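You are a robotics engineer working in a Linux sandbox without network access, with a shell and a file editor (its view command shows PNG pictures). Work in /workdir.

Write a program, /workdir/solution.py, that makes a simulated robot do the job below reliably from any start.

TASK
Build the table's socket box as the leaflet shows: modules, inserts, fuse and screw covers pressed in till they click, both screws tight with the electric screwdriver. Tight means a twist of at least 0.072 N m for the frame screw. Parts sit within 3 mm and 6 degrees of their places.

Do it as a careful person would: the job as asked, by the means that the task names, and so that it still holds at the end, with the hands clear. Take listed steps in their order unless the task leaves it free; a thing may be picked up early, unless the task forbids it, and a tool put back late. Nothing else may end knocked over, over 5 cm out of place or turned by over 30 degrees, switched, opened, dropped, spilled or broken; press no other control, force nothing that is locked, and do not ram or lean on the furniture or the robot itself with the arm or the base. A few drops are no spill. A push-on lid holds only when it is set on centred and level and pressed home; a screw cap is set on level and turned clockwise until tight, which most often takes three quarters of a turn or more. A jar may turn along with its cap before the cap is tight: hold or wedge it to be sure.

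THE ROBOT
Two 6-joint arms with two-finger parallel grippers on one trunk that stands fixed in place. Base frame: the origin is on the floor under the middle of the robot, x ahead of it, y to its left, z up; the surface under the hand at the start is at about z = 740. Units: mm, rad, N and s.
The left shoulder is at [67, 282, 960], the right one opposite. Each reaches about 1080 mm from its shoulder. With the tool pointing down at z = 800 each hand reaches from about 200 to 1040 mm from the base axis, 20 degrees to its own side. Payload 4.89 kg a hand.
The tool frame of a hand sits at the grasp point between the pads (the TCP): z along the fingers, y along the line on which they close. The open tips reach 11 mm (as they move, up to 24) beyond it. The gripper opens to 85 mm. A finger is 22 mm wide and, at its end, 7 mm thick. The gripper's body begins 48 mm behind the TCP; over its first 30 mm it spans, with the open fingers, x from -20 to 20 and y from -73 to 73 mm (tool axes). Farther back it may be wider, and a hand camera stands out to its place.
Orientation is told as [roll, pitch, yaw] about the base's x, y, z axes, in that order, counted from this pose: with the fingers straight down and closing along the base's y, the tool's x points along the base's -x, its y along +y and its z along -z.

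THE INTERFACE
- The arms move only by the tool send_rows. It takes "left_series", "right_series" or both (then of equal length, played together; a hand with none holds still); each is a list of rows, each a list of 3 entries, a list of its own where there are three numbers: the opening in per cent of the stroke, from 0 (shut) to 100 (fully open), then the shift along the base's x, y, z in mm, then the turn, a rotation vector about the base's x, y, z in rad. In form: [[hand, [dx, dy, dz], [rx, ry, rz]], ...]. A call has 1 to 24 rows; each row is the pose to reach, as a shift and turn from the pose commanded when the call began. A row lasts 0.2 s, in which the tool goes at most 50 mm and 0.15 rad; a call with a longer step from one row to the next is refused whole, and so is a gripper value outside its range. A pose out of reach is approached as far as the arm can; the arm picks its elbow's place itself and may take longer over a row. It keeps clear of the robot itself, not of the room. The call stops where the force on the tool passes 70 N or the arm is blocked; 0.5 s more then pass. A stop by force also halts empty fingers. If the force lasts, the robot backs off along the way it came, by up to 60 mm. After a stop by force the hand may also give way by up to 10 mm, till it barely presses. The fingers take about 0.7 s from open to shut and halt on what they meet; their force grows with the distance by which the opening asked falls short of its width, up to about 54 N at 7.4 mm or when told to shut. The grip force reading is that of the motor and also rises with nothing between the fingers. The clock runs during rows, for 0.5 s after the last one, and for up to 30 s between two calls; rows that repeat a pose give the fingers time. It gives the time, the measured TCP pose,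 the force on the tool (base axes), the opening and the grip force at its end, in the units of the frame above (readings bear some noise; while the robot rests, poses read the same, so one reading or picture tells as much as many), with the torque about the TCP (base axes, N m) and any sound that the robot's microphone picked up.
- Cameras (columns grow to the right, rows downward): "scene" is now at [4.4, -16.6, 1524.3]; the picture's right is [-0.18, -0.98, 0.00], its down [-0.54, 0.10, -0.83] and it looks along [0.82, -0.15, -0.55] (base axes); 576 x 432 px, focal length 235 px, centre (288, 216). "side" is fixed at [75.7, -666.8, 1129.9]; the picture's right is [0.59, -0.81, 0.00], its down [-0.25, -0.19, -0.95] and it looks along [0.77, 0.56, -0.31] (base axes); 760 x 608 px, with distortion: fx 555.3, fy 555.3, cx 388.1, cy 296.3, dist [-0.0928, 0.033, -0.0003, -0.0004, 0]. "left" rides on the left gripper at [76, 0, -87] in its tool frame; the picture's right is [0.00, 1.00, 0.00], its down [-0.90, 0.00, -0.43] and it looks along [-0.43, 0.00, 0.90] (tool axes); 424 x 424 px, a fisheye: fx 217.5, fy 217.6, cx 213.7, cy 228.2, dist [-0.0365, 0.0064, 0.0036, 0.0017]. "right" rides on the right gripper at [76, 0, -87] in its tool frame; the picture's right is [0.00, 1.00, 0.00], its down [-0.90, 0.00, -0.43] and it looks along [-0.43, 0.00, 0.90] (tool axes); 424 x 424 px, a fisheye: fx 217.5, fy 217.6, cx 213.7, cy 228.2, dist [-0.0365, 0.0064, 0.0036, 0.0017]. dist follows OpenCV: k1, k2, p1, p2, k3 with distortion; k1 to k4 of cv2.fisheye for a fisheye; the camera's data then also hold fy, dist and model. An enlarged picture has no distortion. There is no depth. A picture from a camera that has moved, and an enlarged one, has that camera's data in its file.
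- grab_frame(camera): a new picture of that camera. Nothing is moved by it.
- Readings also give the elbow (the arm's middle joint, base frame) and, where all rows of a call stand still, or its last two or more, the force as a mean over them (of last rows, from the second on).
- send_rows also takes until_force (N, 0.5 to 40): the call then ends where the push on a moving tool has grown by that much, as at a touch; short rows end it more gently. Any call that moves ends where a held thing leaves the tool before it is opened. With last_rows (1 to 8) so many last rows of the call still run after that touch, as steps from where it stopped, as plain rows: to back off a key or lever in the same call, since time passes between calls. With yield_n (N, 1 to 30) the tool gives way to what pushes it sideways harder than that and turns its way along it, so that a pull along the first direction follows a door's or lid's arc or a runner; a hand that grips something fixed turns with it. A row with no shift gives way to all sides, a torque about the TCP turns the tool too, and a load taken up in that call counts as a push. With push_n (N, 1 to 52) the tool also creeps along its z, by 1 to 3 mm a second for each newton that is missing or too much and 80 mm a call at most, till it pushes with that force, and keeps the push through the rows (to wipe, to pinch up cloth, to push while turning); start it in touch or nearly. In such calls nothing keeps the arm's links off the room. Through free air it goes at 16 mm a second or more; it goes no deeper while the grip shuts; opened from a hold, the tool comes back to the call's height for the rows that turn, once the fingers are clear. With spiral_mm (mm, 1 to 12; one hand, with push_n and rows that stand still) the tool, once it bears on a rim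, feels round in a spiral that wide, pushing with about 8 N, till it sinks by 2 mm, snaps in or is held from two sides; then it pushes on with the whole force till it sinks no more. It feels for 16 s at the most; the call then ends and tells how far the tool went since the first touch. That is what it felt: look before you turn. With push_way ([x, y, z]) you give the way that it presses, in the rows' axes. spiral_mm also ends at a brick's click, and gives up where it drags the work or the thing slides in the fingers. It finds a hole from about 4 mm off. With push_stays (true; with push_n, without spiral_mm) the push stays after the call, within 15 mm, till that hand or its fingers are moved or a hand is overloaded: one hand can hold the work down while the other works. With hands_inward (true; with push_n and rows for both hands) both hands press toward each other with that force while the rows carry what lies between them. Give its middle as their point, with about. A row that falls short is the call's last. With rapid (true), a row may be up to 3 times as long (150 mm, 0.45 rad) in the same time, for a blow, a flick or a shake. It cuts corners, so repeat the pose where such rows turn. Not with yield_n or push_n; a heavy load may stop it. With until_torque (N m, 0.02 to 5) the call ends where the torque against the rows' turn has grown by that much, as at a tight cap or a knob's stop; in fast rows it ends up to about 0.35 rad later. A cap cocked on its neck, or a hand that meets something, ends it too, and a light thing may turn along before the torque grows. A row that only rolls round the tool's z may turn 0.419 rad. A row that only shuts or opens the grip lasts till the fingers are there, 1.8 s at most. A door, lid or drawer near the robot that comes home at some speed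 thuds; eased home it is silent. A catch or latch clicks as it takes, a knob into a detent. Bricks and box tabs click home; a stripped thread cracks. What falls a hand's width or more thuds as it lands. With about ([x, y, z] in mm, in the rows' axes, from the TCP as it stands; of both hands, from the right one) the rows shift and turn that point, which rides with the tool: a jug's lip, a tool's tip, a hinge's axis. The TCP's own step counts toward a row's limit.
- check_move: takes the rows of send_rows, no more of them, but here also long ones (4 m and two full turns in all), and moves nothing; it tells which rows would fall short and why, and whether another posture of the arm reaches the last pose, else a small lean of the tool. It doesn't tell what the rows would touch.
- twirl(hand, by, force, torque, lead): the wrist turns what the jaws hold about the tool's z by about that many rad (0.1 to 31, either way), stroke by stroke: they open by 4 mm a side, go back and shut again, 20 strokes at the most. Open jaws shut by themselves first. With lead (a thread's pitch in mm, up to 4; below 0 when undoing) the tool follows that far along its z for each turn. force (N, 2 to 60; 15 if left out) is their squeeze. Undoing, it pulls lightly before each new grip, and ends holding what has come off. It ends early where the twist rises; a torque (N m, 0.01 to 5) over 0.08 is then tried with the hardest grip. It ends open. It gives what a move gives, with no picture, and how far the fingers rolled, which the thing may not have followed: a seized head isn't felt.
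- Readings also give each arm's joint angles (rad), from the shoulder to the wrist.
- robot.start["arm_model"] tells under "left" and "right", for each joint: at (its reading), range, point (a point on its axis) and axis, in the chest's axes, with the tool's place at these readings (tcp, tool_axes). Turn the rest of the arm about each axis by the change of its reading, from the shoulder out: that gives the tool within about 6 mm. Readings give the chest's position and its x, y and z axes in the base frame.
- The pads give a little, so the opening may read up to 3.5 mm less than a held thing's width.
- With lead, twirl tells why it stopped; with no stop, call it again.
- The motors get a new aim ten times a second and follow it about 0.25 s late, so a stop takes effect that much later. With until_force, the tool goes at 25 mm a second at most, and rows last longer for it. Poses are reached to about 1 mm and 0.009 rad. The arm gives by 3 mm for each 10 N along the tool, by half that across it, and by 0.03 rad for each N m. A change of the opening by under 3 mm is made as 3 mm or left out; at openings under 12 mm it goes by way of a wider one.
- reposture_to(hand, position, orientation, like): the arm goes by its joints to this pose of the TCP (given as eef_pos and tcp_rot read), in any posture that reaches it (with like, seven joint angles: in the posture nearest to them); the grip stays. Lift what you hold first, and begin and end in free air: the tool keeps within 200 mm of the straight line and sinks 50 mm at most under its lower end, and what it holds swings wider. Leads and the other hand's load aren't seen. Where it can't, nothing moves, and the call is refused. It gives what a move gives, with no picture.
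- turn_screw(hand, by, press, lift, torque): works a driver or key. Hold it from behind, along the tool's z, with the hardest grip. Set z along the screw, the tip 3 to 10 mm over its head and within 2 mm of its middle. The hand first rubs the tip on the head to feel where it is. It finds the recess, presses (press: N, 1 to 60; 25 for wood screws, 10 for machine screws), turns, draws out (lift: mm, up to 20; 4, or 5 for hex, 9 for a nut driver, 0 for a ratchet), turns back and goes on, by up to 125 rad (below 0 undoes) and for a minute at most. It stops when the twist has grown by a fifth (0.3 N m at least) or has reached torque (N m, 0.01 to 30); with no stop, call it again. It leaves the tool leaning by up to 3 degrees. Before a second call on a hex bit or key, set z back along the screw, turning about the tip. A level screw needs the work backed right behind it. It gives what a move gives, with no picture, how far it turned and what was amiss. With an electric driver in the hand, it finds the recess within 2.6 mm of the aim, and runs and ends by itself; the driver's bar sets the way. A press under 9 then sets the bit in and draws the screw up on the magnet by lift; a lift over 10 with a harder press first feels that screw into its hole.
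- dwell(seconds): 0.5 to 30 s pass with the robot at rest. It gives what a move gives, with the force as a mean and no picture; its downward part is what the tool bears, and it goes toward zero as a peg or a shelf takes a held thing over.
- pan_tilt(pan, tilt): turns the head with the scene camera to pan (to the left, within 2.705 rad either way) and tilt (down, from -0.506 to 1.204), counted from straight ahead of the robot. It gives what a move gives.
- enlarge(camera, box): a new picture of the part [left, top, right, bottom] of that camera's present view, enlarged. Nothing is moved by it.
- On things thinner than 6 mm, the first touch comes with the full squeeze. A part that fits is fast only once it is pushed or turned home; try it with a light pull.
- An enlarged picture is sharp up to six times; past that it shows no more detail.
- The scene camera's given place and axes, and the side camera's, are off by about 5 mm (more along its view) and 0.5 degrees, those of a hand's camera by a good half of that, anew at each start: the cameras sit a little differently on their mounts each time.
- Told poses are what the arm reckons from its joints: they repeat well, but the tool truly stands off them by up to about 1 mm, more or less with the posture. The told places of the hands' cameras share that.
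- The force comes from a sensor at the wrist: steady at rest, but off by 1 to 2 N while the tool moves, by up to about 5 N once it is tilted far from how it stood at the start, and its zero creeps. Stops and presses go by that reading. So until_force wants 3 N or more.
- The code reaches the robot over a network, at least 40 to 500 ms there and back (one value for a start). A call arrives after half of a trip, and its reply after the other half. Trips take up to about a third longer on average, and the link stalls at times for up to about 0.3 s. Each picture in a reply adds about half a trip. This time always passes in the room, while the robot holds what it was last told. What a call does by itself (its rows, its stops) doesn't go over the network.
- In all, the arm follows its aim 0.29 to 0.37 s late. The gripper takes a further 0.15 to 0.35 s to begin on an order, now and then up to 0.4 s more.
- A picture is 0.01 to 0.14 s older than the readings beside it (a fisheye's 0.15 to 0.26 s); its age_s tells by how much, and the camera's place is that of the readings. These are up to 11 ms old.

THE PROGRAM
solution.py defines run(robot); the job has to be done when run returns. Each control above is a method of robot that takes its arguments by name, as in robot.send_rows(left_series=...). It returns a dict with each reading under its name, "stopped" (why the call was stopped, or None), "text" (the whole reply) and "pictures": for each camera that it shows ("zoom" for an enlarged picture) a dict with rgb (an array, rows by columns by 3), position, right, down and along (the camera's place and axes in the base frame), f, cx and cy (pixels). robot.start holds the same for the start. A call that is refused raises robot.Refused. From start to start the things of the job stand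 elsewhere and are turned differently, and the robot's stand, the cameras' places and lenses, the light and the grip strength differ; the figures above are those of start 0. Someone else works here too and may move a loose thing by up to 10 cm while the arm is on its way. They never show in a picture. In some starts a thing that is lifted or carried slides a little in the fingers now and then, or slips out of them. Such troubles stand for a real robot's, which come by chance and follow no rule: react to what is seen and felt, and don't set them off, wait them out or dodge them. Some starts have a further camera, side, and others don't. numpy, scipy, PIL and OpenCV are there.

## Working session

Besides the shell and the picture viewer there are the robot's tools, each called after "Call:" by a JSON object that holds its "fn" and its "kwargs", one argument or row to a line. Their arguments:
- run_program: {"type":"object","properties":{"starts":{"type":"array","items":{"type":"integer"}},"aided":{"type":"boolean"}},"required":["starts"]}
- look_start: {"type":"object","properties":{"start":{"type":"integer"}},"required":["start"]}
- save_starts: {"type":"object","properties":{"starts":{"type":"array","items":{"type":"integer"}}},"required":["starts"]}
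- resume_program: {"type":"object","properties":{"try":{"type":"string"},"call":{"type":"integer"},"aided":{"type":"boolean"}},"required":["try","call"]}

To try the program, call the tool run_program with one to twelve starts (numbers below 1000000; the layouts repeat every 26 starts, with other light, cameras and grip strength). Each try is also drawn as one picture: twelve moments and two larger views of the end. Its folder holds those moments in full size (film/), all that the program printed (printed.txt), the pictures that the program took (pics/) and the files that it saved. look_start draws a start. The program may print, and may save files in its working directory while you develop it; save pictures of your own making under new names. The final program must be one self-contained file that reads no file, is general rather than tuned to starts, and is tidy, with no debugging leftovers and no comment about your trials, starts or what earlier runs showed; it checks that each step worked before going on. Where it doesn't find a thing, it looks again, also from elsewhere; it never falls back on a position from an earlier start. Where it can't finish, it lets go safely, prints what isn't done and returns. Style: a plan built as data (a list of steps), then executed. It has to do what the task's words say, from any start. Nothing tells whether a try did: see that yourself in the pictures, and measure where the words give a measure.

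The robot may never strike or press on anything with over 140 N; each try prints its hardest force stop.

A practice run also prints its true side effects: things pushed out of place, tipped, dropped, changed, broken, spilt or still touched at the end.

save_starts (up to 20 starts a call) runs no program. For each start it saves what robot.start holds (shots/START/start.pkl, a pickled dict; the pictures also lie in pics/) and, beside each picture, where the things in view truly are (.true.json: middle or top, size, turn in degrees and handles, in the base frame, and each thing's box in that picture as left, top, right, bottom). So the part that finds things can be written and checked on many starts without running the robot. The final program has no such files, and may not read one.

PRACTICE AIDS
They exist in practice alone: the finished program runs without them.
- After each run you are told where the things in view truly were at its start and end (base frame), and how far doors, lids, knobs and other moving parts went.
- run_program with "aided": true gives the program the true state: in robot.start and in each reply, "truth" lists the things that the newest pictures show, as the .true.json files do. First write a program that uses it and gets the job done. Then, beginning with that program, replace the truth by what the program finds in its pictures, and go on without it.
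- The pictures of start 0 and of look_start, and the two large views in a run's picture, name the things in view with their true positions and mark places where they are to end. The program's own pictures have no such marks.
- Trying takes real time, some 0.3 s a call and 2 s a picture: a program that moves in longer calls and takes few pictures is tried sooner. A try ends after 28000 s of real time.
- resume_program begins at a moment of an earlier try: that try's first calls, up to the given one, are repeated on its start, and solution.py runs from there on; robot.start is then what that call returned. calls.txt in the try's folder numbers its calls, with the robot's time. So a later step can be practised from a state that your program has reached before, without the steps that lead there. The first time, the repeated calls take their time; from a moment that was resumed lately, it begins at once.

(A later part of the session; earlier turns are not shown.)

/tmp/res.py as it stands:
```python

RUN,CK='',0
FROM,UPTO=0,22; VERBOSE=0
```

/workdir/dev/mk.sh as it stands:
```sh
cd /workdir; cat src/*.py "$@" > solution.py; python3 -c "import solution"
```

```bash
cd /workdir; ls; wc -l src/*; cat src/70*
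```

```text
dev
pics
runs
shots
solution.py
src
start0
    71 src/05_dev.py
    93 src/10_geometry.py
   244 src/20_robot.py
   213 src/30_shapes.py
   298 src/35_parts.py
   499 src/40_vision.py
   101 src/50_motion.py
   292 src/55_bench.py
   249 src/60_grasp.py
   546 src/70_skills.py
    81 src/80_plan.py
  2687 total


# ----------------------------------------------------------------------------
# Handling: taking things, setting them down and lining them up
# ----------------------------------------------------------------------------

HOVER = 6.0     # how high a part waits over its place while the camera lines it up


def highest(boxes):
    return boxes.corners()[..., 2].max()


def grips(opening, width):
    """Whether the fingers have shut on something of this width."""
    return abs(opening + 0.3 - width) < 1.2 + 0.02 * width


def photos_of(arm, thing, point, radius):
    """Pictures of a thing at the hand: of what lies round this point of it, or if it is large, of all that shows."""
    if thing.kind.shape.size < 100:
        return [arm.photo(point_of(thing.place, point), radius)]
    return [arm.photo(point_of(arm.tool, (x, 0, 25)), 70) for x in (0, 85)]


def take(bench, thing, move):
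    """Takes the thing in the planned grasp and lifts it clear."""
    arm, grasp, shape = bench.arms[move.side], move.grasp, thing.kind.shape
    thing.put(move.source, thing.base)
    tool = thing.place @ grasp.tools
    thing.tried.append(tool)
    hover = highest(bench.whole(thing).boxes.moved(thing.place)) + HOVER - balls_floor(tool, grasp_balls(grasp.widths))
    bench.spread(arm, grasp.widths + SPARE)
    bench.travel(arm, shifted(tool, hover * Z))
    bench.confirm(thing, photos_of(arm, thing, shape.middle, shape.size / 2 + 8))
    tool = thing.place @ grasp.tools
    arm.reach(shifted(tool, hover * Z))
    floor = balls_floor(tool, hand_balls(grasp.widths + SPARE)) - TABLE
    met = arm.touch(hover + (floor + 6) * (floor < 5), force=4)
    note(f"  take: touched {met and round(met + floor - tool[2, 3], 1)} floor {floor:.1f} force {arm.force.round(0)}", 2)
    if floor < 5 and met and abs(met + floor - tool[2, 3]) < 2:     # so near the table, its touch tells the height best
        thing.put(shifted(thing.place, (met + floor - tool[2, 3]) * Z))
        arm.reach(thing.place @ grasp.tools)
    elif met or floor < 5:
        thing.upset = True
        raise Trouble(f"the fingers did not get down to the {thing.name}")
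    width = arm.grip(0)
    note(f"  take: width {width:.1f} force {arm.force.round(0)} seat {(inverse(arm.tool) @ thing.place - inverse(grasp.tools))[:3, 3].round(1)}", 2)
    if not (grips(width, grasp.widths) or move.rough and width > 2):
        thing.upset = True
        arm.grip(grasp.widths + SPARE)
        raise Trouble(f"the fingers missed the {thing.name}")
    lift = 10 + (thing.kind.sink if thing.base else 0)
    thing.base, thing.seat, thing.lodged, thing.ground, arm.held = arm, inverse(grasp.tools), False, TABLE, thing
    arm.rise(lift, 5)


def see_held(bench, arm, pictures):
    """Finds how the held thing sits between the fingers, in which it may have slid."""
    thing = arm.held
    shape, views, before = bench.whole(thing), [View(picture, bench.boxes(thing)) for picture in pictures], thing.place
    place, support = locate_held(shape, before, views)
    note(f"  #{shot(f'held {thing.name} {support:.2f}', views[-1], shape, before, place)} held {support:.2f} {((place - before)[:3, 3] @ arm.tool[:3, :3]).round(1)} {np.degrees(turn_vector(place[:3, :3] @ before[:3, :3].T) @ arm.tool[:3, 1]):.1f} {true_of(arm, thing, place)}", 1 + (support > thing.kind.seen + 0.1 and gap(place, before)[0] < 1.5))
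    if support < thing.kind.seen - 0.15:
        raise Trouble(f"the {thing.name} does not show between the fingers")
    thing.put(place, arm)


def let_go(bench, arm, base=None):
    thing, balls = arm.held, grasp_balls(round(arm.opening))
    thing.put(thing.place, base)
    arm.held = None
    arm.grip(arm.opening + SPARE)
    arm.rise(highest(bench.whole(thing).boxes.moved(thing.place)) + 2 * HOVER - balls_floor(arm.tool, balls))


def set_down(bench, arm, target):
    """Stands the held thing on the table."""
    thing, over, shape = arm.held, shifted(target, 10 * Z), arm.held.kind.shape
    bench.travel(arm, over @ inverse(thing.seat))
    with suppress(Trouble):
        see_held(bench, arm, photos_of(arm, thing, shape.middle, shape.size / 2 + 10))
    arm.reach(over @ inverse(thing.seat), 5)
    touched = arm.feel(balls_floor(arm.tool, hand_balls(round(arm.opening))) - TABLE + 6, 1.2)
    note(f"  set down {touched} {thing.place[2, 3] - target[2, 3]:.1f}", 2)
    if not touched:
        raise Trouble(f"the {thing.name} did not come down on the table")
    let_go(bench, arm)
    thing.put(thing.kind.rested(thing.place))


def shove(bench, thing):
    """Pushes a thing that lies too near others into the open, with shut fingers; False if no hand gets behind it."""
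    boxes, balls, body = bench.boxes(thing), hand_balls(0), thing.kind.shape.boxes.moved(thing.place).points(8)
    middle, slack, best = body.mean(0), 3 + 3 * thing.upset, (np.inf, None)
    for way in heading(np.radians(np.arange(0, 360, 15))):
        path = np.arange(0, 200, 10)[:, None] * way
        passing = boxes.distance(body + path[:, None]).min(1)
        path = path[np.minimum.accumulate(passing) > min(passing[0], 3) - 1.5]
        room = (np.minimum(boxes.distance(middle + path + 20 * Z), bench.top.inland(middle + path))
                - 20 * remoteness(thing, shifted(thing.place, path)))
        steps = np.argmax(room - 0.15 * path @ way - 999 * (path @ way < 15))
        axes = leanings()[np.abs(np.sin(2 * np.arccos((leanings()[:, :, 1] @ way).clip(-1, 1)))) < 0.1]
        hands = balls[:, :3] @ axes.swapaxes(1, 2)
        floors = (hands[..., 2] - balls[:, 3]).min(1)
        low = hands[..., 2] - balls[:, 3] - floors[:, None] < body[:, 2].max() - TABLE
        back = np.where(low, hands @ way + balls[:, 3], -99).max(1) + ((middle - body) @ way).max() + slack
        aside = np.cross(way, Z)
        tools = pose(middle * (1, 1, 0) + (TABLE + 1.5 - floors)[:, None] * Z - back[:, None] * way
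                     - (tip_length(0) * axes[:, :, 2] @ aside)[:, None] * aside, axes)
        for side in SIDES if steps > 1 else ():
            costs = pose_costs(side, shifted(tools, path[:steps + 1, None]), balls, boxes).max(0)
            costs += (0.15 * path[steps] @ way - room[steps]) / 20
            best = min(best, (costs.min(), (side, tools[costs.argmin()], path[steps])), key=lambda pair: pair[0])
    if best[1] is None:
        return False
    side, tool, shift = best[1]
    note(f"shove {thing.name} {side} {shift.round(0)} cost {best[0]:.2f}")
    arm, hover = bench.arms[side], body[:, 2].max() - TABLE + HOVER
    bench.spread(arm, 0)
    bench.travel(arm, shifted(tool, hover * Z))
    if arm.touch(hover + 8, force=4) is None or arm.tool[2, 3] > tool[2, 3] + 1:
        raise Trouble(f"the fingers did not get down beside the {thing.name}")
    arm.rise(1)
    arm.line(shifted(arm.aim, shift + slack * unit(shift)), 5, until_force=10)
    thing.put(shifted(thing.place, (arm.tool - tool)[:3, 3] * (1, 1, 0) - slack * unit(shift)))
    thing.upset, thing.last = True, None
    arm.reach(shifted(arm.aim, -3 * unit(shift)))
    arm.rise(hover + HOVER)
    return True


def unprop(bench, frame):
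    """Lets down a frame that leans on the housing: the finger tips in a mains socket draw that away from it."""
    housing, socket = bench["housing"], bench["mains 2"]
    way = np.sign((housing.place - frame.place)[:3, 3] @ housing.place[:3, 1]) * housing.place[:3, 1]
    arm, tool = finger_on(bench, socket, socket.kind.tops[0] + 2 * Z)
    bench.spread(arm, 0)
    bench.travel(arm, shifted(tool, 25 * Z))
    if not arm.feel(25):
        arm.line(shifted(arm.aim, 55 * way), 4, until_force=15)
        arm.reach(shifted(arm.aim, -6 * way))
    arm.rise(40)
    frame.lose()
    housing.lose()
    bench.survey()


def fetch(bench, thing, seat, base=None):
    """Gets the thing into a hand that can bring it to this seat on the base, or on the table.

    Gives that arm, and the seat as it is best turned for it.
    """
    if isinstance(thing.base, Arm):
        return thing.base, seat
    for attempt in range(6):
        known, goal = thing.base is not None or bench.inspect(thing), seat if base is None else base.place @ seat
        halt = thing.upset and attempt == 0 and (thing.lodged or thing.place[2, 2] < 0.9)     # for a look in the open
        move = (known and (plan_move(bench, thing, goal, 0, halt) or plan_move(bench, thing, goal, FALL))
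                or (known or thing.ground > TABLE) and plan_tow(bench, thing))
        if not move:
            if thing.name == "frame" and thing.lodged:
                unprop(bench, thing)
            elif not shove(bench, thing):
                make_room(bench, thing)
            continue
        note(f"{thing.name}: {describe(move)}")
        arm = bench.arms[move.side]
        take(bench, thing, move)
        if move.arrives:
            return arm, seat @ inverse(goal) @ move.target
        set_down(bench, arm, move.target)
        thing.upset |= move.rough
    raise Trouble(f"the {thing.name} can't be brought to its place")


def relocate(bench, thing, limit=900, kept=Boxes()):
    """Sets the thing down in a roomy place within this stretch, clear of what is kept; False if that can't be done.

    Small things make way for a large one.
    """
    shape, ways = thing.kind.shape, laid_along(thing, thing.kind.rests[:1], np.arange(-2, 3) * 0.1)
    small = [other for other in bench.movable() if other.kind.shape.size < 100 < shape.size]
    places, room = free_places(bench.top, thing.kind, ways, bench.boxes(thing, *small) + kept)
    crowding = [shape.boxes.distance(point_of(inverse(places), other.place[:3, 3])) < other.kind.shape.size / 2 + 15
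                for other in small]
    spare = limit - stretch_for(thing, places)
    one_sided = (thing.name == "housing") & (np.abs(places[..., 1, 3]) > 150)      # both arms work on it
    unfit = (room < 10) | (spare < 15) | one_sided
    costs = (np.maximum(70 - spare, 0) + 2 * np.maximum(35 - room, 0) + np.where(unfit, np.inf, 0)
             + 40 * sum(crowding) + 0.3 * np.linalg.norm((places - thing.place)[..., :3, 3], axis=-1))
    best = np.unravel_index(costs.argmin(), costs.shape)
    note(f"relocate {thing.name} {stretch_for(thing, thing.place):.0f} > {stretch_for(thing, places[best]):.0f} at {places[best][:2, 3]} cost {costs.min():.0f} {[other.name for other, where in zip(small, crowding) if where[best]]}")
    possible = np.isfinite(costs[best]) and all(relocate(bench, other, kept=shape.boxes.moved(places[best]))
                                                for other, where in zip(small, crowding) if where[best])
    if not (possible and plan_move(bench, thing, places[best])):
        return False
    set_down(bench, *fetch(bench, thing, places[best]))
    return True


def make_room(bench, thing):
    """Takes away the nearest thing that keeps the hands from this one."""
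    body = thing.kind.shape.boxes.moved(thing.place)
    distances = {other: other.kind.shape.boxes.moved(other.place).distance(body.points()).min()
                 for other in bench.movable() if other is not thing}
    near = [other for other in sorted(distances, key=distances.get) if distances[other] < 50]
    if not any(relocate(bench, other, kept=body.grown(40)) for other in near):
        thing.upset = True
        raise Trouble(f"no hand gets at the {thing.name}")


def bring_near(bench, thing, limit):
    """Stands the thing upright where no arm has to stretch farther than the limit for it, unless it stands so."""
    if not bench.inspect(thing) or stretch_for(thing, thing.place) > limit or thing.place[2, 2] < 0.9:
        relocate(bench, thing, limit)
        if not bench.inspect(thing) or thing.place[2, 2] < 0.9:
            raise Trouble(f"the {thing.name} does not stand upright")


def choose_place(bench, housing):
    bring_near(bench, housing, 965)


def line_up(bench, arm, base, seat):
    """Holds the thing at this seat on the base, by what the hand's camera shows of both."""
    thing, root, shape = arm.held, base.root, arm.held.kind.shape
    bench.travel(arm, base.place @ seat @ inverse(thing.seat))
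    for _ in range(4):
        pictures = photos_of(arm, thing, -thing.kind.height(UPRIGHT) * Z, shape.size / 2 + 22)
        see_held(bench, arm, pictures)
        if np.mean(View(pictures[0], bench.boxes(thing)).tells(shape, thing.place) or 1) < thing.kind.told:
            thing.upset = True
            raise Trouble(f"the {thing.name} is held the wrong way round")
        bench.confirm(root, pictures, 4.0)
        if base is not root:
            sights = [(View(pictures[0], bench.boxes(base)), bench.whole(base))]
            place, _ = fit(sights, base.place, firmness(Z, 0.3, 0.5 / base.kind.shape.size, 0.05, 0.001), (5, 3, 2))
            note(f"  base {_:.2f} {(place - base.place)[:3, 3].round(1)}", 2)
            base.put(place, base.base)
        distance, angle = gap(base.place @ seat, thing.place)
        note(f"  line up {(base.place @ seat - thing.place)[:3, 3].round(2)} {angle:.3f}", 2)
        arm.reach(base.place @ seat @ inverse(thing.seat))
        if distance < 1.5 and angle < 0.02:
            return


def aim_bit(bench, arm, base, seat):
    """Holds the driver at this seat on the base. Its body hides the bit from the hand's camera,
    so a touch beside the place tells the bit's height, and the head's camera the rest."""
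    driver, root, ground, target = arm.held, base.root, base.base or base, base.place @ seat
    aside = math.copysign(13, (inverse(ground.place) @ target)[0, 3]) * ground.place[:3, 0]
    bench.travel(arm, shifted(target, aside + HOVER * Z) @ inverse(driver.seat))
    if arm.touch(35) is None:
        raise Trouble(f"the bit does not meet the {ground.name}")
    error = highest(ground.kind.shape.boxes) - (inverse(ground.place) @ driver.place)[2, 3]
    note(f"  bit height {error:.1f}")
    driver.put(shifted(driver.place, error * Z), arm)
    arm.reach(shifted(target, aside) @ inverse(driver.seat))
    arm.reach(target @ inverse(driver.seat))
    picture = bench.head.photo(target[:3, 3] + 20 * Z, arm)
    view = View(picture, bench.boxes(root))
    place, score = locate(bench.whole(root), root.place, [view], 24, 0.02, lift=0.1)
    note(f"  #{shot(f'head {root.name} {score:.2f}', view, bench.whole(root), root.place, place)} head {root.name} {score:.2f} {(place - root.place)[:3, 3].round(1)}", 1 + (score > 0.6))
    picture.place = shifted(picture.place, (target - place @ inverse(root.place) @ target)[:3, 3])
    place, support = locate(driver.kind.shape, driver.place, [View(picture)], 10, 0, lift=0.1)
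    note(f"  #{shot(f'head driver {support:.2f}', View(picture), driver.kind.shape, driver.place, place)} head driver {support:.2f} {(place - driver.place)[:3, 3].round(1)} {(1000 * turn_vector(place[:3, :3] @ driver.place[:3, :3].T)).round(0)}", 1)
    if min(score, support) > 0.5:       # else the arm is in the view, and the bit has to feel its way
        driver.put(shifted(driver.place, (place - driver.place)[:3, 3]), arm)
        arm.reach(target @ inverse(driver.seat))


def find_hole(bench, arm, stand, seat):
    """Dips the driver's bit into the hole in its stand, trying spot after spot round this seat."""
    aim_bit(bench, arm, stand, seat)
    start = arm.aim
    for nudge in sorted(grid([X, Y], 10, 5), key=lambda nudge: np.linalg.norm(nudge * (1, 1.3, 0))):
        arm.reach(shifted(start, nudge))
        met = arm.touch(HOVER + 4)
        note(f"  hole {nudge[:2]} {met and round(start[2, 3] - HOVER - met, 1)}")
        if met is None or met < start[2, 3] - HOVER - 2.5:
            return
    raise Trouble("the bit does not find the hole in its stand")


# ----------------------------------------------------------------------------
# Assembling: putting parts in, pressing them home and driving the screws
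# ----------------------------------------------------------------------------

def put_in(bench, thing, base, seat):
    """Puts the thing into its place on the base, as far as it goes lightly."""
    kind = thing.kind
    if thing.base is base and not thing.lodged:
        return
    thing.upset |= thing.lodged
    arm, seat = fetch(bench, thing, shifted(seat, (kind.sink - kind.guided) * Z), base)
    seat = shifted(seat, (kind.guided - kind.sink) * Z)
    (find_hole if thing.name == "driver" else line_up)(bench, arm, base, shifted(seat, (kind.sink + HOVER) * Z))

    def sunk():
        return kind.sink - (inverse(base.place @ seat) @ thing.place)[2, 3]

    depths = np.arange(1, kind.sink - sunk() + 2, 0.5)
    way_in = shifted(arm.tool, -depths[:, None] * Z)
    room = clearance(arm.side, way_in, grasp_balls(round(arm.opening)), bench.boxes(thing))
    deepest = sunk() + depths[np.argmax(np.append(room, 0) < 1) - 1]
    arm.heard, thing.clicked = "", False
    arm.feel(deepest - sunk())
    note(f"  in: touched {bool(arm.stopped)} sunk {sunk():.1f} of {deepest:.1f} force {arm.force.round(0)} {arm.heard}")
    if kind.springs and sunk() < 0:     # of so shallow a hole, the rim is better felt than seen
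        base.root.put(shifted(base.root.place, min(-sunk(), 2.5) * Z))
    for feeling in ({}, {"spiral_mm": 3}, {"spiral_mm": 6}):
        before = -np.inf
        while before + 1 < sunk() < kind.sure + 1 and not thing.listen(arm):
            before = sunk()
            was = arm.tool  # dev
            arm.push(8, **feeling)
            note(f"  push {feeling.get('spiral_mm', 0)}: sunk {sunk():.1f} moved {(arm.tool - was)[:3, 3].round(1)} {(arm.stopped or '')[30:60]} {arm.heard}")
    entered = kind.sure < sunk() < kind.sink + 6
    if kind.springs:
        for force in itertools.takewhile(lambda _: not thing.listen(arm), (20, 30, 40)):
            arm.push(force)
            note(f"  push hard {force}: sunk {sunk():.1f} {arm.force} {arm.heard}")
        arm.push(3)     # takes the load off again
    if not (thing.listen(arm) or entered):
        raise Trouble(f"the {thing.name} does not go in")
    standing = shifted(seat, (kind.sink - sunk()) * Z)
    base.root.put(shifted(base.root.place, (thing.place - base.place @ standing)[:3, 3] * (1, 1, 0)))
    let_go(bench, arm, base)
    thing.listen(arm)
    thing.seat = standing if kind.tops else seat


def finger_on(bench, thing, point):
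    """An arm and its pose for pressing with the finger tips on this point of the thing."""
    balls, axes = hand_balls(thing.kind.pressing), thing.place[:3, :3] @ leanings()
    tips = balls[:28, :3] @ axes.swapaxes(1, 2)
    low = tips[..., 2] < tips[..., 2].min(1, keepdims=True) + 0.5
    touch = (tips * low[..., None]).sum(1) / low.sum(1)[:, None] - 1.5 * Z
    tools = pose(point_of(thing.place, point) - touch, axes)
    square = np.abs(leanings()[:, :2, 1]).max(1) > 0.99
    costs = {arm: pose_costs(side, shifted(tools, 2.5 * Z), balls, bench.boxes(), 2) + np.where(square, 0, np.inf)
             + 0.1 * arm.parked + 0.05 * np.abs(Posture(side, tools).roll - Posture(side, arm.aim).roll)
             for side, arm in bench.arms.items()}
    arm = min(costs, key=lambda arm: costs[arm].min())
    if not np.isfinite(costs[arm].min()):
        raise Trouble(f"no finger gets to the {thing.name}")
    return arm, tools[costs[arm].argmin()]


def press(bench, thing, seat):
    """Presses the thing home with the finger tips, ever harder, till it clicks or is down.

    A springy one may pop off again if it has only just clicked, so it gets the full force and is let up gently.
    """
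    kind, standing = thing.kind, thing.seat[2, 3] - seat[2, 3]
    home, forces = shifted(thing.seat, -standing * Z), (20, 30, 40, 52) + (20, 3) * kind.springs
    for point in kind.tops:
        thing.seat = home
        arm, tool = finger_on(bench, thing, point)
        thing.seat = shifted(home, standing * Z)
        over = highest(kind.shape.boxes) - point[2] + kind.sink + HOVER
        bench.spread(arm, kind.pressing)
        bench.travel(arm, shifted(tool, over * Z))
        arm.heard = ""
        touched = arm.feel(over + 6)
        height, force = arm.tool[2, 3] - tool[2, 3], 0  # dev
        first = height  # dev
        height = arm.tool[2, 3] - tool[2, 3]
        for force in forces if touched and height < max(standing, 0) + 4 else ():
            arm.push(force)
            height = arm.tool[2, 3] - tool[2, 3]
            note(f"    {force} N {height:.1f} {arm.heard}", 2)
            if height < 1.5 and (thing.listen(arm) or not kind.clicks) and not kind.springs:
                break
        note(f"  press {arm.side} lean {np.degrees(np.arccos(min(1, -tool[2, 2]))):.0f}: first {first:.1f}, at {touched and force} N {height:.1f} {arm.force.round(0)} {arm.heard}")
        arm.reach(shifted(tool, over * Z))
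        thing.listen(arm)
        if not touched:
            thing.lose()
            raise Trouble(f"the {thing.name} is not in its place")
        if height > 2.2 or kind.clicks and not thing.clicked:
            thing.seat = shifted(home, height / len(kind.tops) * Z)
            thing.lodged, thing.upset = height > kind.sink / 2, False
            raise Trouble(f"the {thing.name} does not go home")
    thing.seat = home


def fit_in(bench, thing, base, seat):
    put_in(bench, thing, base, seat)
    press(bench, thing, seat)


def nip(bench, insert):
    """Takes an insert that lies loose in a pocket by its top edge, with the finger tips on the carrier's face.

    Gives the arm, and how far the insert stood out of the pocket.
    """
    carrier, options = insert.base, []
    spot, rim = insert.seat[:3, 3] * (1, 1, 0), carrier.kind.tops[0]
    for side, hold, sign in itertools.product(SIDES, insert.kind.holds[:2], (1, -1)):
        seat = pose(spot + rim + tip_length(hold.width) * Z, tool_axes(sign * hold.closing, -Z))
        tool = shifted(carrier.place @ seat, 3 * Z)
        cost = pose_costs(side, tool[None], grasp_balls(hold.width), bench.boxes(insert))[0]
        options.append((cost + 0.2 * hold.closing[0] + 0.2 * bench.arms[side].parked, side, hold.width, seat))
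    cost, side, width, seat = min(options, key=lambda option: option[0])
    if not np.isfinite(cost):
        raise Trouble(f"no hand gets at the {insert.name}")
    arm, over = bench.arms[side], max(insert.seat[2, 3] + insert.kind.tops[0][2] - rim[2], CATCH) + HOVER
    bench.spread(arm, 0)
    bench.travel(arm, shifted(carrier.place @ seat, over * Z))
    insert.seat = pose(spot + rim + CATCH * Z - insert.kind.tops[0], insert.seat[:3, :3])
    bench.confirm(carrier, photos_of(arm, carrier, rim, 40))
    for _ in range(3):
        levels = []
        for opening in (0, width + 5):
            arm.reach(shifted(carrier.place @ seat, over * Z))
            arm.grip(opening)
            levels.append((arm.touch(over + 5, 1.0) or np.nan) - tip_length(arm.opening))
        height, over = levels[0] - levels[1], CATCH + HOVER
        note(f"  nip {side} w{width} stands {height:.2f} face {levels[1] - point_of(carrier.place, rim)[2]:.1f}")
        if not height > 1.5:
            insert.lose()
            raise Trouble(f"the {insert.name} is not in the {carrier.name}")
        if grips(arm.grip(0), width):
            insert.put(arm.tool @ inverse(seat) @ shifted(insert.seat, (height - CATCH) * Z), arm)
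            arm.held = insert
            if arm.line(shifted(arm.aim, (insert.kind.sink + HOVER) * Z), 4) and grips(arm.opening, width):
                return arm, height
            insert.base, insert.seat, arm.held = carrier, pose(spot + rim + CATCH * Z - insert.kind.tops[0]), None
            arm.grip(width + 5)
    raise Trouble(f"the {insert.name} does not come out of the {carrier.name}")


def find_left_pocket(bench, carrier):
    """Tells the carrier's pockets apart, which look alike: an insert comes to rest higher in its own, on the catch."""
    insert = bench[LEFT_INSERTS[carrier.name]]
    if insert.base is not carrier:
        bring_near(bench, carrier, 905)
    put_in(bench, insert, carrier, pose((-POCKET_X, 0, 12)))
    arm, height = nip(bench, insert)
    carrier.put(carrier.place @ carrier.kind.alike()[int(height < CATCH)])
    carrier.keyed = 0.2 < abs(height - CATCH) < 1.5
    set_down(bench, arm, nearest_stop(bench, arm))
    if not carrier.keyed:
        raise Trouble(f"the pockets of the {carrier.name} can't be told apart")


def fit_carrier(bench, carrier, base, seat):
    if not carrier.keyed:
        find_left_pocket(bench, carrier)
    fit_in(bench, carrier, base, seat)


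def driver_over(screw):
    """The driver's poses over the screw's head, at every heading."""
    return pose(point_of(screw.place, (SCREW_TOP + HOVER) * Z)) @ screw.kind.alike()


def take_driver(bench, driver):
    """Takes the driver from its stand, in a grasp with which the arm gets to both screws."""
    grasps, boxes = grasps_of(driver.kind), bench.boxes(driver)
    stages = [driver.place[None], shifted(driver.place, driver.kind.sink * Z)[None]]
    stages += [driver_over(bench[name]) for name in ("screw 1", "screw 2")]
    costs = {side: 4 * grasps.costs + repeats(driver, driver.place @ grasps.tools)
             + sum(grasp_costs(side, places, grasps, boxes).min(0) for places in stages) for side in SIDES}
    side = min(costs, key=lambda side: costs[side].min())
    if not np.isfinite(costs[side].min()):
        raise Trouble("no arm gets both to the driver and to the screws")
    move = Move(side, grasps[costs[side].argmin()], driver.place, driver.place, True, costs[side].min())
    note(f"driver: {describe(move)}")
    take(bench, driver, move)


def draw_out(arm, free_force, free_torque):
    """Lifts the bit out of a screw. The twist that is left clamps it, so the hand yields to that and pulls lightly."""
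    lowest = arm.tool[2, 3]
    for k in range(30):
        pull, twist = (free_force - arm.force)[2], (arm.torque - free_torque)[2]
        note(f"    draw {arm.tool[2, 3] - lowest:.1f} pull {pull:.1f} twist {twist:.2f}", 2)
        if arm.tool[2, 3] > lowest + RECESS and pull < 2.5:
            return
        lift, spin = np.clip(0.45 * (4.5 + k / 10 - pull), -1, 5), np.clip(0.025 * twist, -0.008, 0.008)
        arm.line(twisted(arm.aim, np.concatenate([lift * Z, spin * Z]), arm.aim[:3, 3]))
    raise Trouble("the bit sticks in the screw")


def tighten(bench, screw, base, seat):
    """Presses the driver's bit into the screw. That starts the motor, and its clutch clicks once the screw is tight."""
    driver = bench["driver"]
    put_in(bench, screw, base, shifted(seat, THREAD * Z))       # in case that it has fallen out
    if not isinstance(driver.base, Arm):
        take_driver(bench, driver)
    arm, places = driver.base, driver_over(screw)
    tools = places @ inverse(driver.seat)
    costs = (pose_costs(arm.side, tools, grasp_balls(round(arm.opening)), bench.boxes(driver))
             + 0.1 * np.abs(Posture(arm.side, tools).roll - Posture(arm.side, arm.aim).roll))
    hover = inverse(screw.place) @ places[costs.argmin()]
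    aim_bit(bench, arm, screw, hover)
    spots = grid([X, Y], 10, 0.5)       # where the recess may be; the head's camera tells least about the way ahead
    odds = prior = np.exp(-((spots / (4, 2.5, 1)) ** 2).sum(1) / 2) + 0.005
    for _ in range(14):
        nudge = max(spots, key=lambda spot: odds @ (np.linalg.norm(spots - spot, axis=1) < 2.05))
        over = shifted(screw.place @ hover, nudge)
        arm.reach(over @ inverse(driver.seat))
        arm.heard, free = "", (arm.force, arm.torque)
        arm.touch(HOVER + 13, 0.8)
        offset = driver.place[:3, 3] - point_of(screw.place, SCREW_TOP * Z)
        away, depth = np.linalg.norm((spots - offset)[:, :2], axis=1), -offset[2]
        for _ in range(5 if 1 < depth < 7.3 else 0):
            arm.push(12, rows=8)
            if "click" in arm.heard:
                break
        height = driver.place[2, 3] - point_of(base.place @ seat, (SCREW_TOP - RECESS) * Z)[2]
        note(f"  tighten nudge {nudge[:2]} at {offset[:2].round(1)} depth {depth:.1f} height {height:.1f} {arm.heard} {arm.force}")
        odds = odds * np.where(away > 4.3 if depth > 3.5 else (away > 1.8) & (away < 6), 1, 0.04)
        if depth < -1.2:        # the driver has slid down between the fingers
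            driver.put(shifted(driver.place, depth * Z), arm)
            odds = prior
        draw_out(arm, *free)
        arm.reach(over @ inverse(driver.seat))
        if "click" in arm.heard and abs(height) < 2.5:
            screw.seat = shifted(screw.seat, (seat - screw.seat)[2, 3] * Z)
            return
        if depth > 11:
            screw.lose()
            raise Trouble(f"the {screw.name} is not in its hole")
    raise Trouble(f"the {screw.name} does not tighten")


def empty_hand(bench, arm):
    """Lifts the hand out of a trouble, and puts down what it still holds."""
    for rank in range(4):
        thing = arm.held
        if thing and arm.grip(0) < min(hold.width for hold in thing.kind.holds) / 2:
            arm.held = None
            thing.lose()
        with suppress(Trouble):
            arm.rise(30 if arm.tool[2, 3] < TABLE + 150 else 0)
            if arm.held is bench["driver"]:
                put_in(bench, arm.held, bench["stand"], DRIVER_SEAT)
            elif arm.held:
                set_down(bench, arm, nearest_stop(bench, arm, rank))
        if not arm.held:
            return
    raise Trouble(f"the {arm.held.name} can't be put down")
```

```bash
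cd /workdir; cat src/80*; cat dev/r2.py; cat dev/r4.py; cat dev/res.sh
```

```text
# ----------------------------------------------------------------------------
# The plan
# ----------------------------------------------------------------------------

@dataclass
class Step:
    """One step of the job: a skill, the thing that it works on, and where on which other thing that belongs."""
    skill: callable
    thing: str
    base: str = None
    seat: np.ndarray = None

    def __str__(self):
        return f"{self.skill.__name__.replace('_', ' ')} the {self.thing}"

    def perform(self, bench):
        self.skill(bench, bench[self.thing], *([bench[self.base], self.seat] if self.base else []))


PLAN = [
    Step(choose_place, "housing"),
    Step(fit_in, "inlet", "housing", pose((-SLOT_X, 0, 7), turn(math.pi * Z))),
    Step(fit_in, "grommet", "housing", pose((SLOT_X, 0, 7))),
    Step(fit_in, "switch", "housing", pose((BAYS[0], 0, 10))),
    Step(fit_in, "mains 1", "housing", pose((BAYS[1], 0, 10))),
    Step(fit_in, "mains 2", "housing", pose((BAYS[2], 0, 10))),
    Step(fit_in, "charger", "housing", pose((BAYS[3], 0, 10))),
    Step(fit_carrier, "grey carrier", "housing", pose((BAYS[4], 0, 10))),
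    Step(fit_carrier, "beige carrier", "housing", pose((BAYS[5], 0, 10))),
    Step(fit_in, "fuse", "switch", pose((FUSE_X, 0, 14))),
    Step(fit_in, "blue insert", "grey carrier", pose((-POCKET_X, 0, 12))),
    Step(fit_in, "yellow insert", "grey carrier", pose((POCKET_X, 0, 12))),
    Step(fit_in, "purple insert", "beige carrier", pose((-POCKET_X, 0, 12))),
    Step(fit_in, "green insert", "beige carrier", pose((POCKET_X, 0, 12))),
    Step(fit_in, "frame", "housing", pose((0, 0, 25.5))),
    Step(put_in, "screw 1", "frame", pose((-SCREW_X, 0, THREAD - 0.3))),
    Step(put_in, "screw 2", "frame", pose((SCREW_X, 0, THREAD - 0.3))),
    Step(tighten, "screw 1", "frame", pose((-SCREW_X, 0, -0.3))),
    Step(tighten, "screw 2", "frame", pose((SCREW_X, 0, -0.3))),
    Step(put_in, "driver", "stand", DRIVER_SEAT),
    Step(fit_in, "cover 1", "frame", pose((-SCREW_X, 0, 10.5))),
    Step(fit_in, "cover 2", "frame", pose((SCREW_X, 0, 10.5))),
]
OFFSETS = (0, 0, 60, -60, 30, -30)     # from how far aside the table is looked over, at each attempt


def carry_out(bench, step):
    """Does the step; after a trouble, with emptied hands and a new look at the table, it tries again."""
    for attempt, offset in enumerate(OFFSETS):
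        try:
            if attempt or bench.top is None:
                for arm in bench.arms.values():
                    empty_hand(bench, arm)
                bench.survey(offset)
            step.perform(bench)
            return True
        except (Trouble, ValueError) as trouble:        # the latter where a search leaves nothing to choose from
            print(f"{step}: {trouble}")
    return False


def withdraw(bench, arm):
    """Takes the hand away, empty. What can't be put in a proper place is lowered till it bears, and let go there."""
    with suppress(Trouble):
        empty_hand(bench, arm)
    with suppress(Trouble):
        if arm.held:
            arm.feel(arm.tool[2, 3] - TABLE, 3)
            let_go(bench, arm)
        bench.park(arm)


def run(robot):
    bench, steps = Bench(robot), list(PLAN)
    while steps and carry_out(bench, steps[0]):
        steps.pop(0)
    for arm in bench.arms.values():
        withdraw(bench, arm)
    print("Not done: " + "; ".join(map(str, steps)) if steps else "The socket box is built.")
VERBOSE=1
def run(robot):
    b=restore(robot,RUN,CK) if RUN else Bench(Counting(robot))
    if 'FIX' in globals(): exec(FIX)
    for k,st in list(enumerate(PLAN))[FROM:UPTO]:
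        if b.top is not None: checkpoint(b,f'{k} {st}')
        if not carry_out(b,st): print('FAILED at',k,st); break
    else: print('ALL DONE')
    for arm in b.arms.values():
        withdraw(b, arm)
    checkpoint(b,'end')
def near_truth(arm, p, n=2):
    ts=[t for t in arm.robot.last.get('truth') or [] if 'centre' in t]
    ts.sort(key=lambda t: np.linalg.norm(np.array(t['centre'])-p))
    return ts[:n]
def peek(b, name, sides=(0,)):
    t=b[name]
    for a in sides:
        v=b.look_at(t,[t.place[:3,3]],[unit(2.5*heading(a)+Z)],8)
        shot(f'peek {name}',v[0],t.kind.shape,t.place,t.place)
        print('PEEK',t.place[:3,3].round(1),near_truth(b.looking,t.place[:3,3]))
def poke(b,name,forces,off=(0,0,0),slow=False):
    t=b[name]
    arm,tool=finger_on(b,t,t.kind.tops[0]); tool=shifted(tool,np.array(off,float))
    b.spread(arm,0); b.travel(arm,shifted(tool,10*Z)); arm.heard=''
    arm.feel(16); print('touch',(arm.tool-tool)[:3,3].round(1),arm.force,arm.heard)
    for f in forces:
        arm.heard=''; arm.push(f); print(' push',f,(arm.tool-tool)[:3,3].round(1),arm.force,arm.heard)
    arm.heard=''; arm.reach(shifted(tool,10*Z)); print(' up',arm.heard)
def run(robot):
    b=restore(robot,RUN,CK)
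    exec(FIX)
# usage: res.sh file RUN CK [extra python]
cd /workdir; (echo; echo "RUN,CK='$2',$3"; echo "$4") > /tmp/res.py; sh dev/mk.sh $1 /tmp/res.py
```

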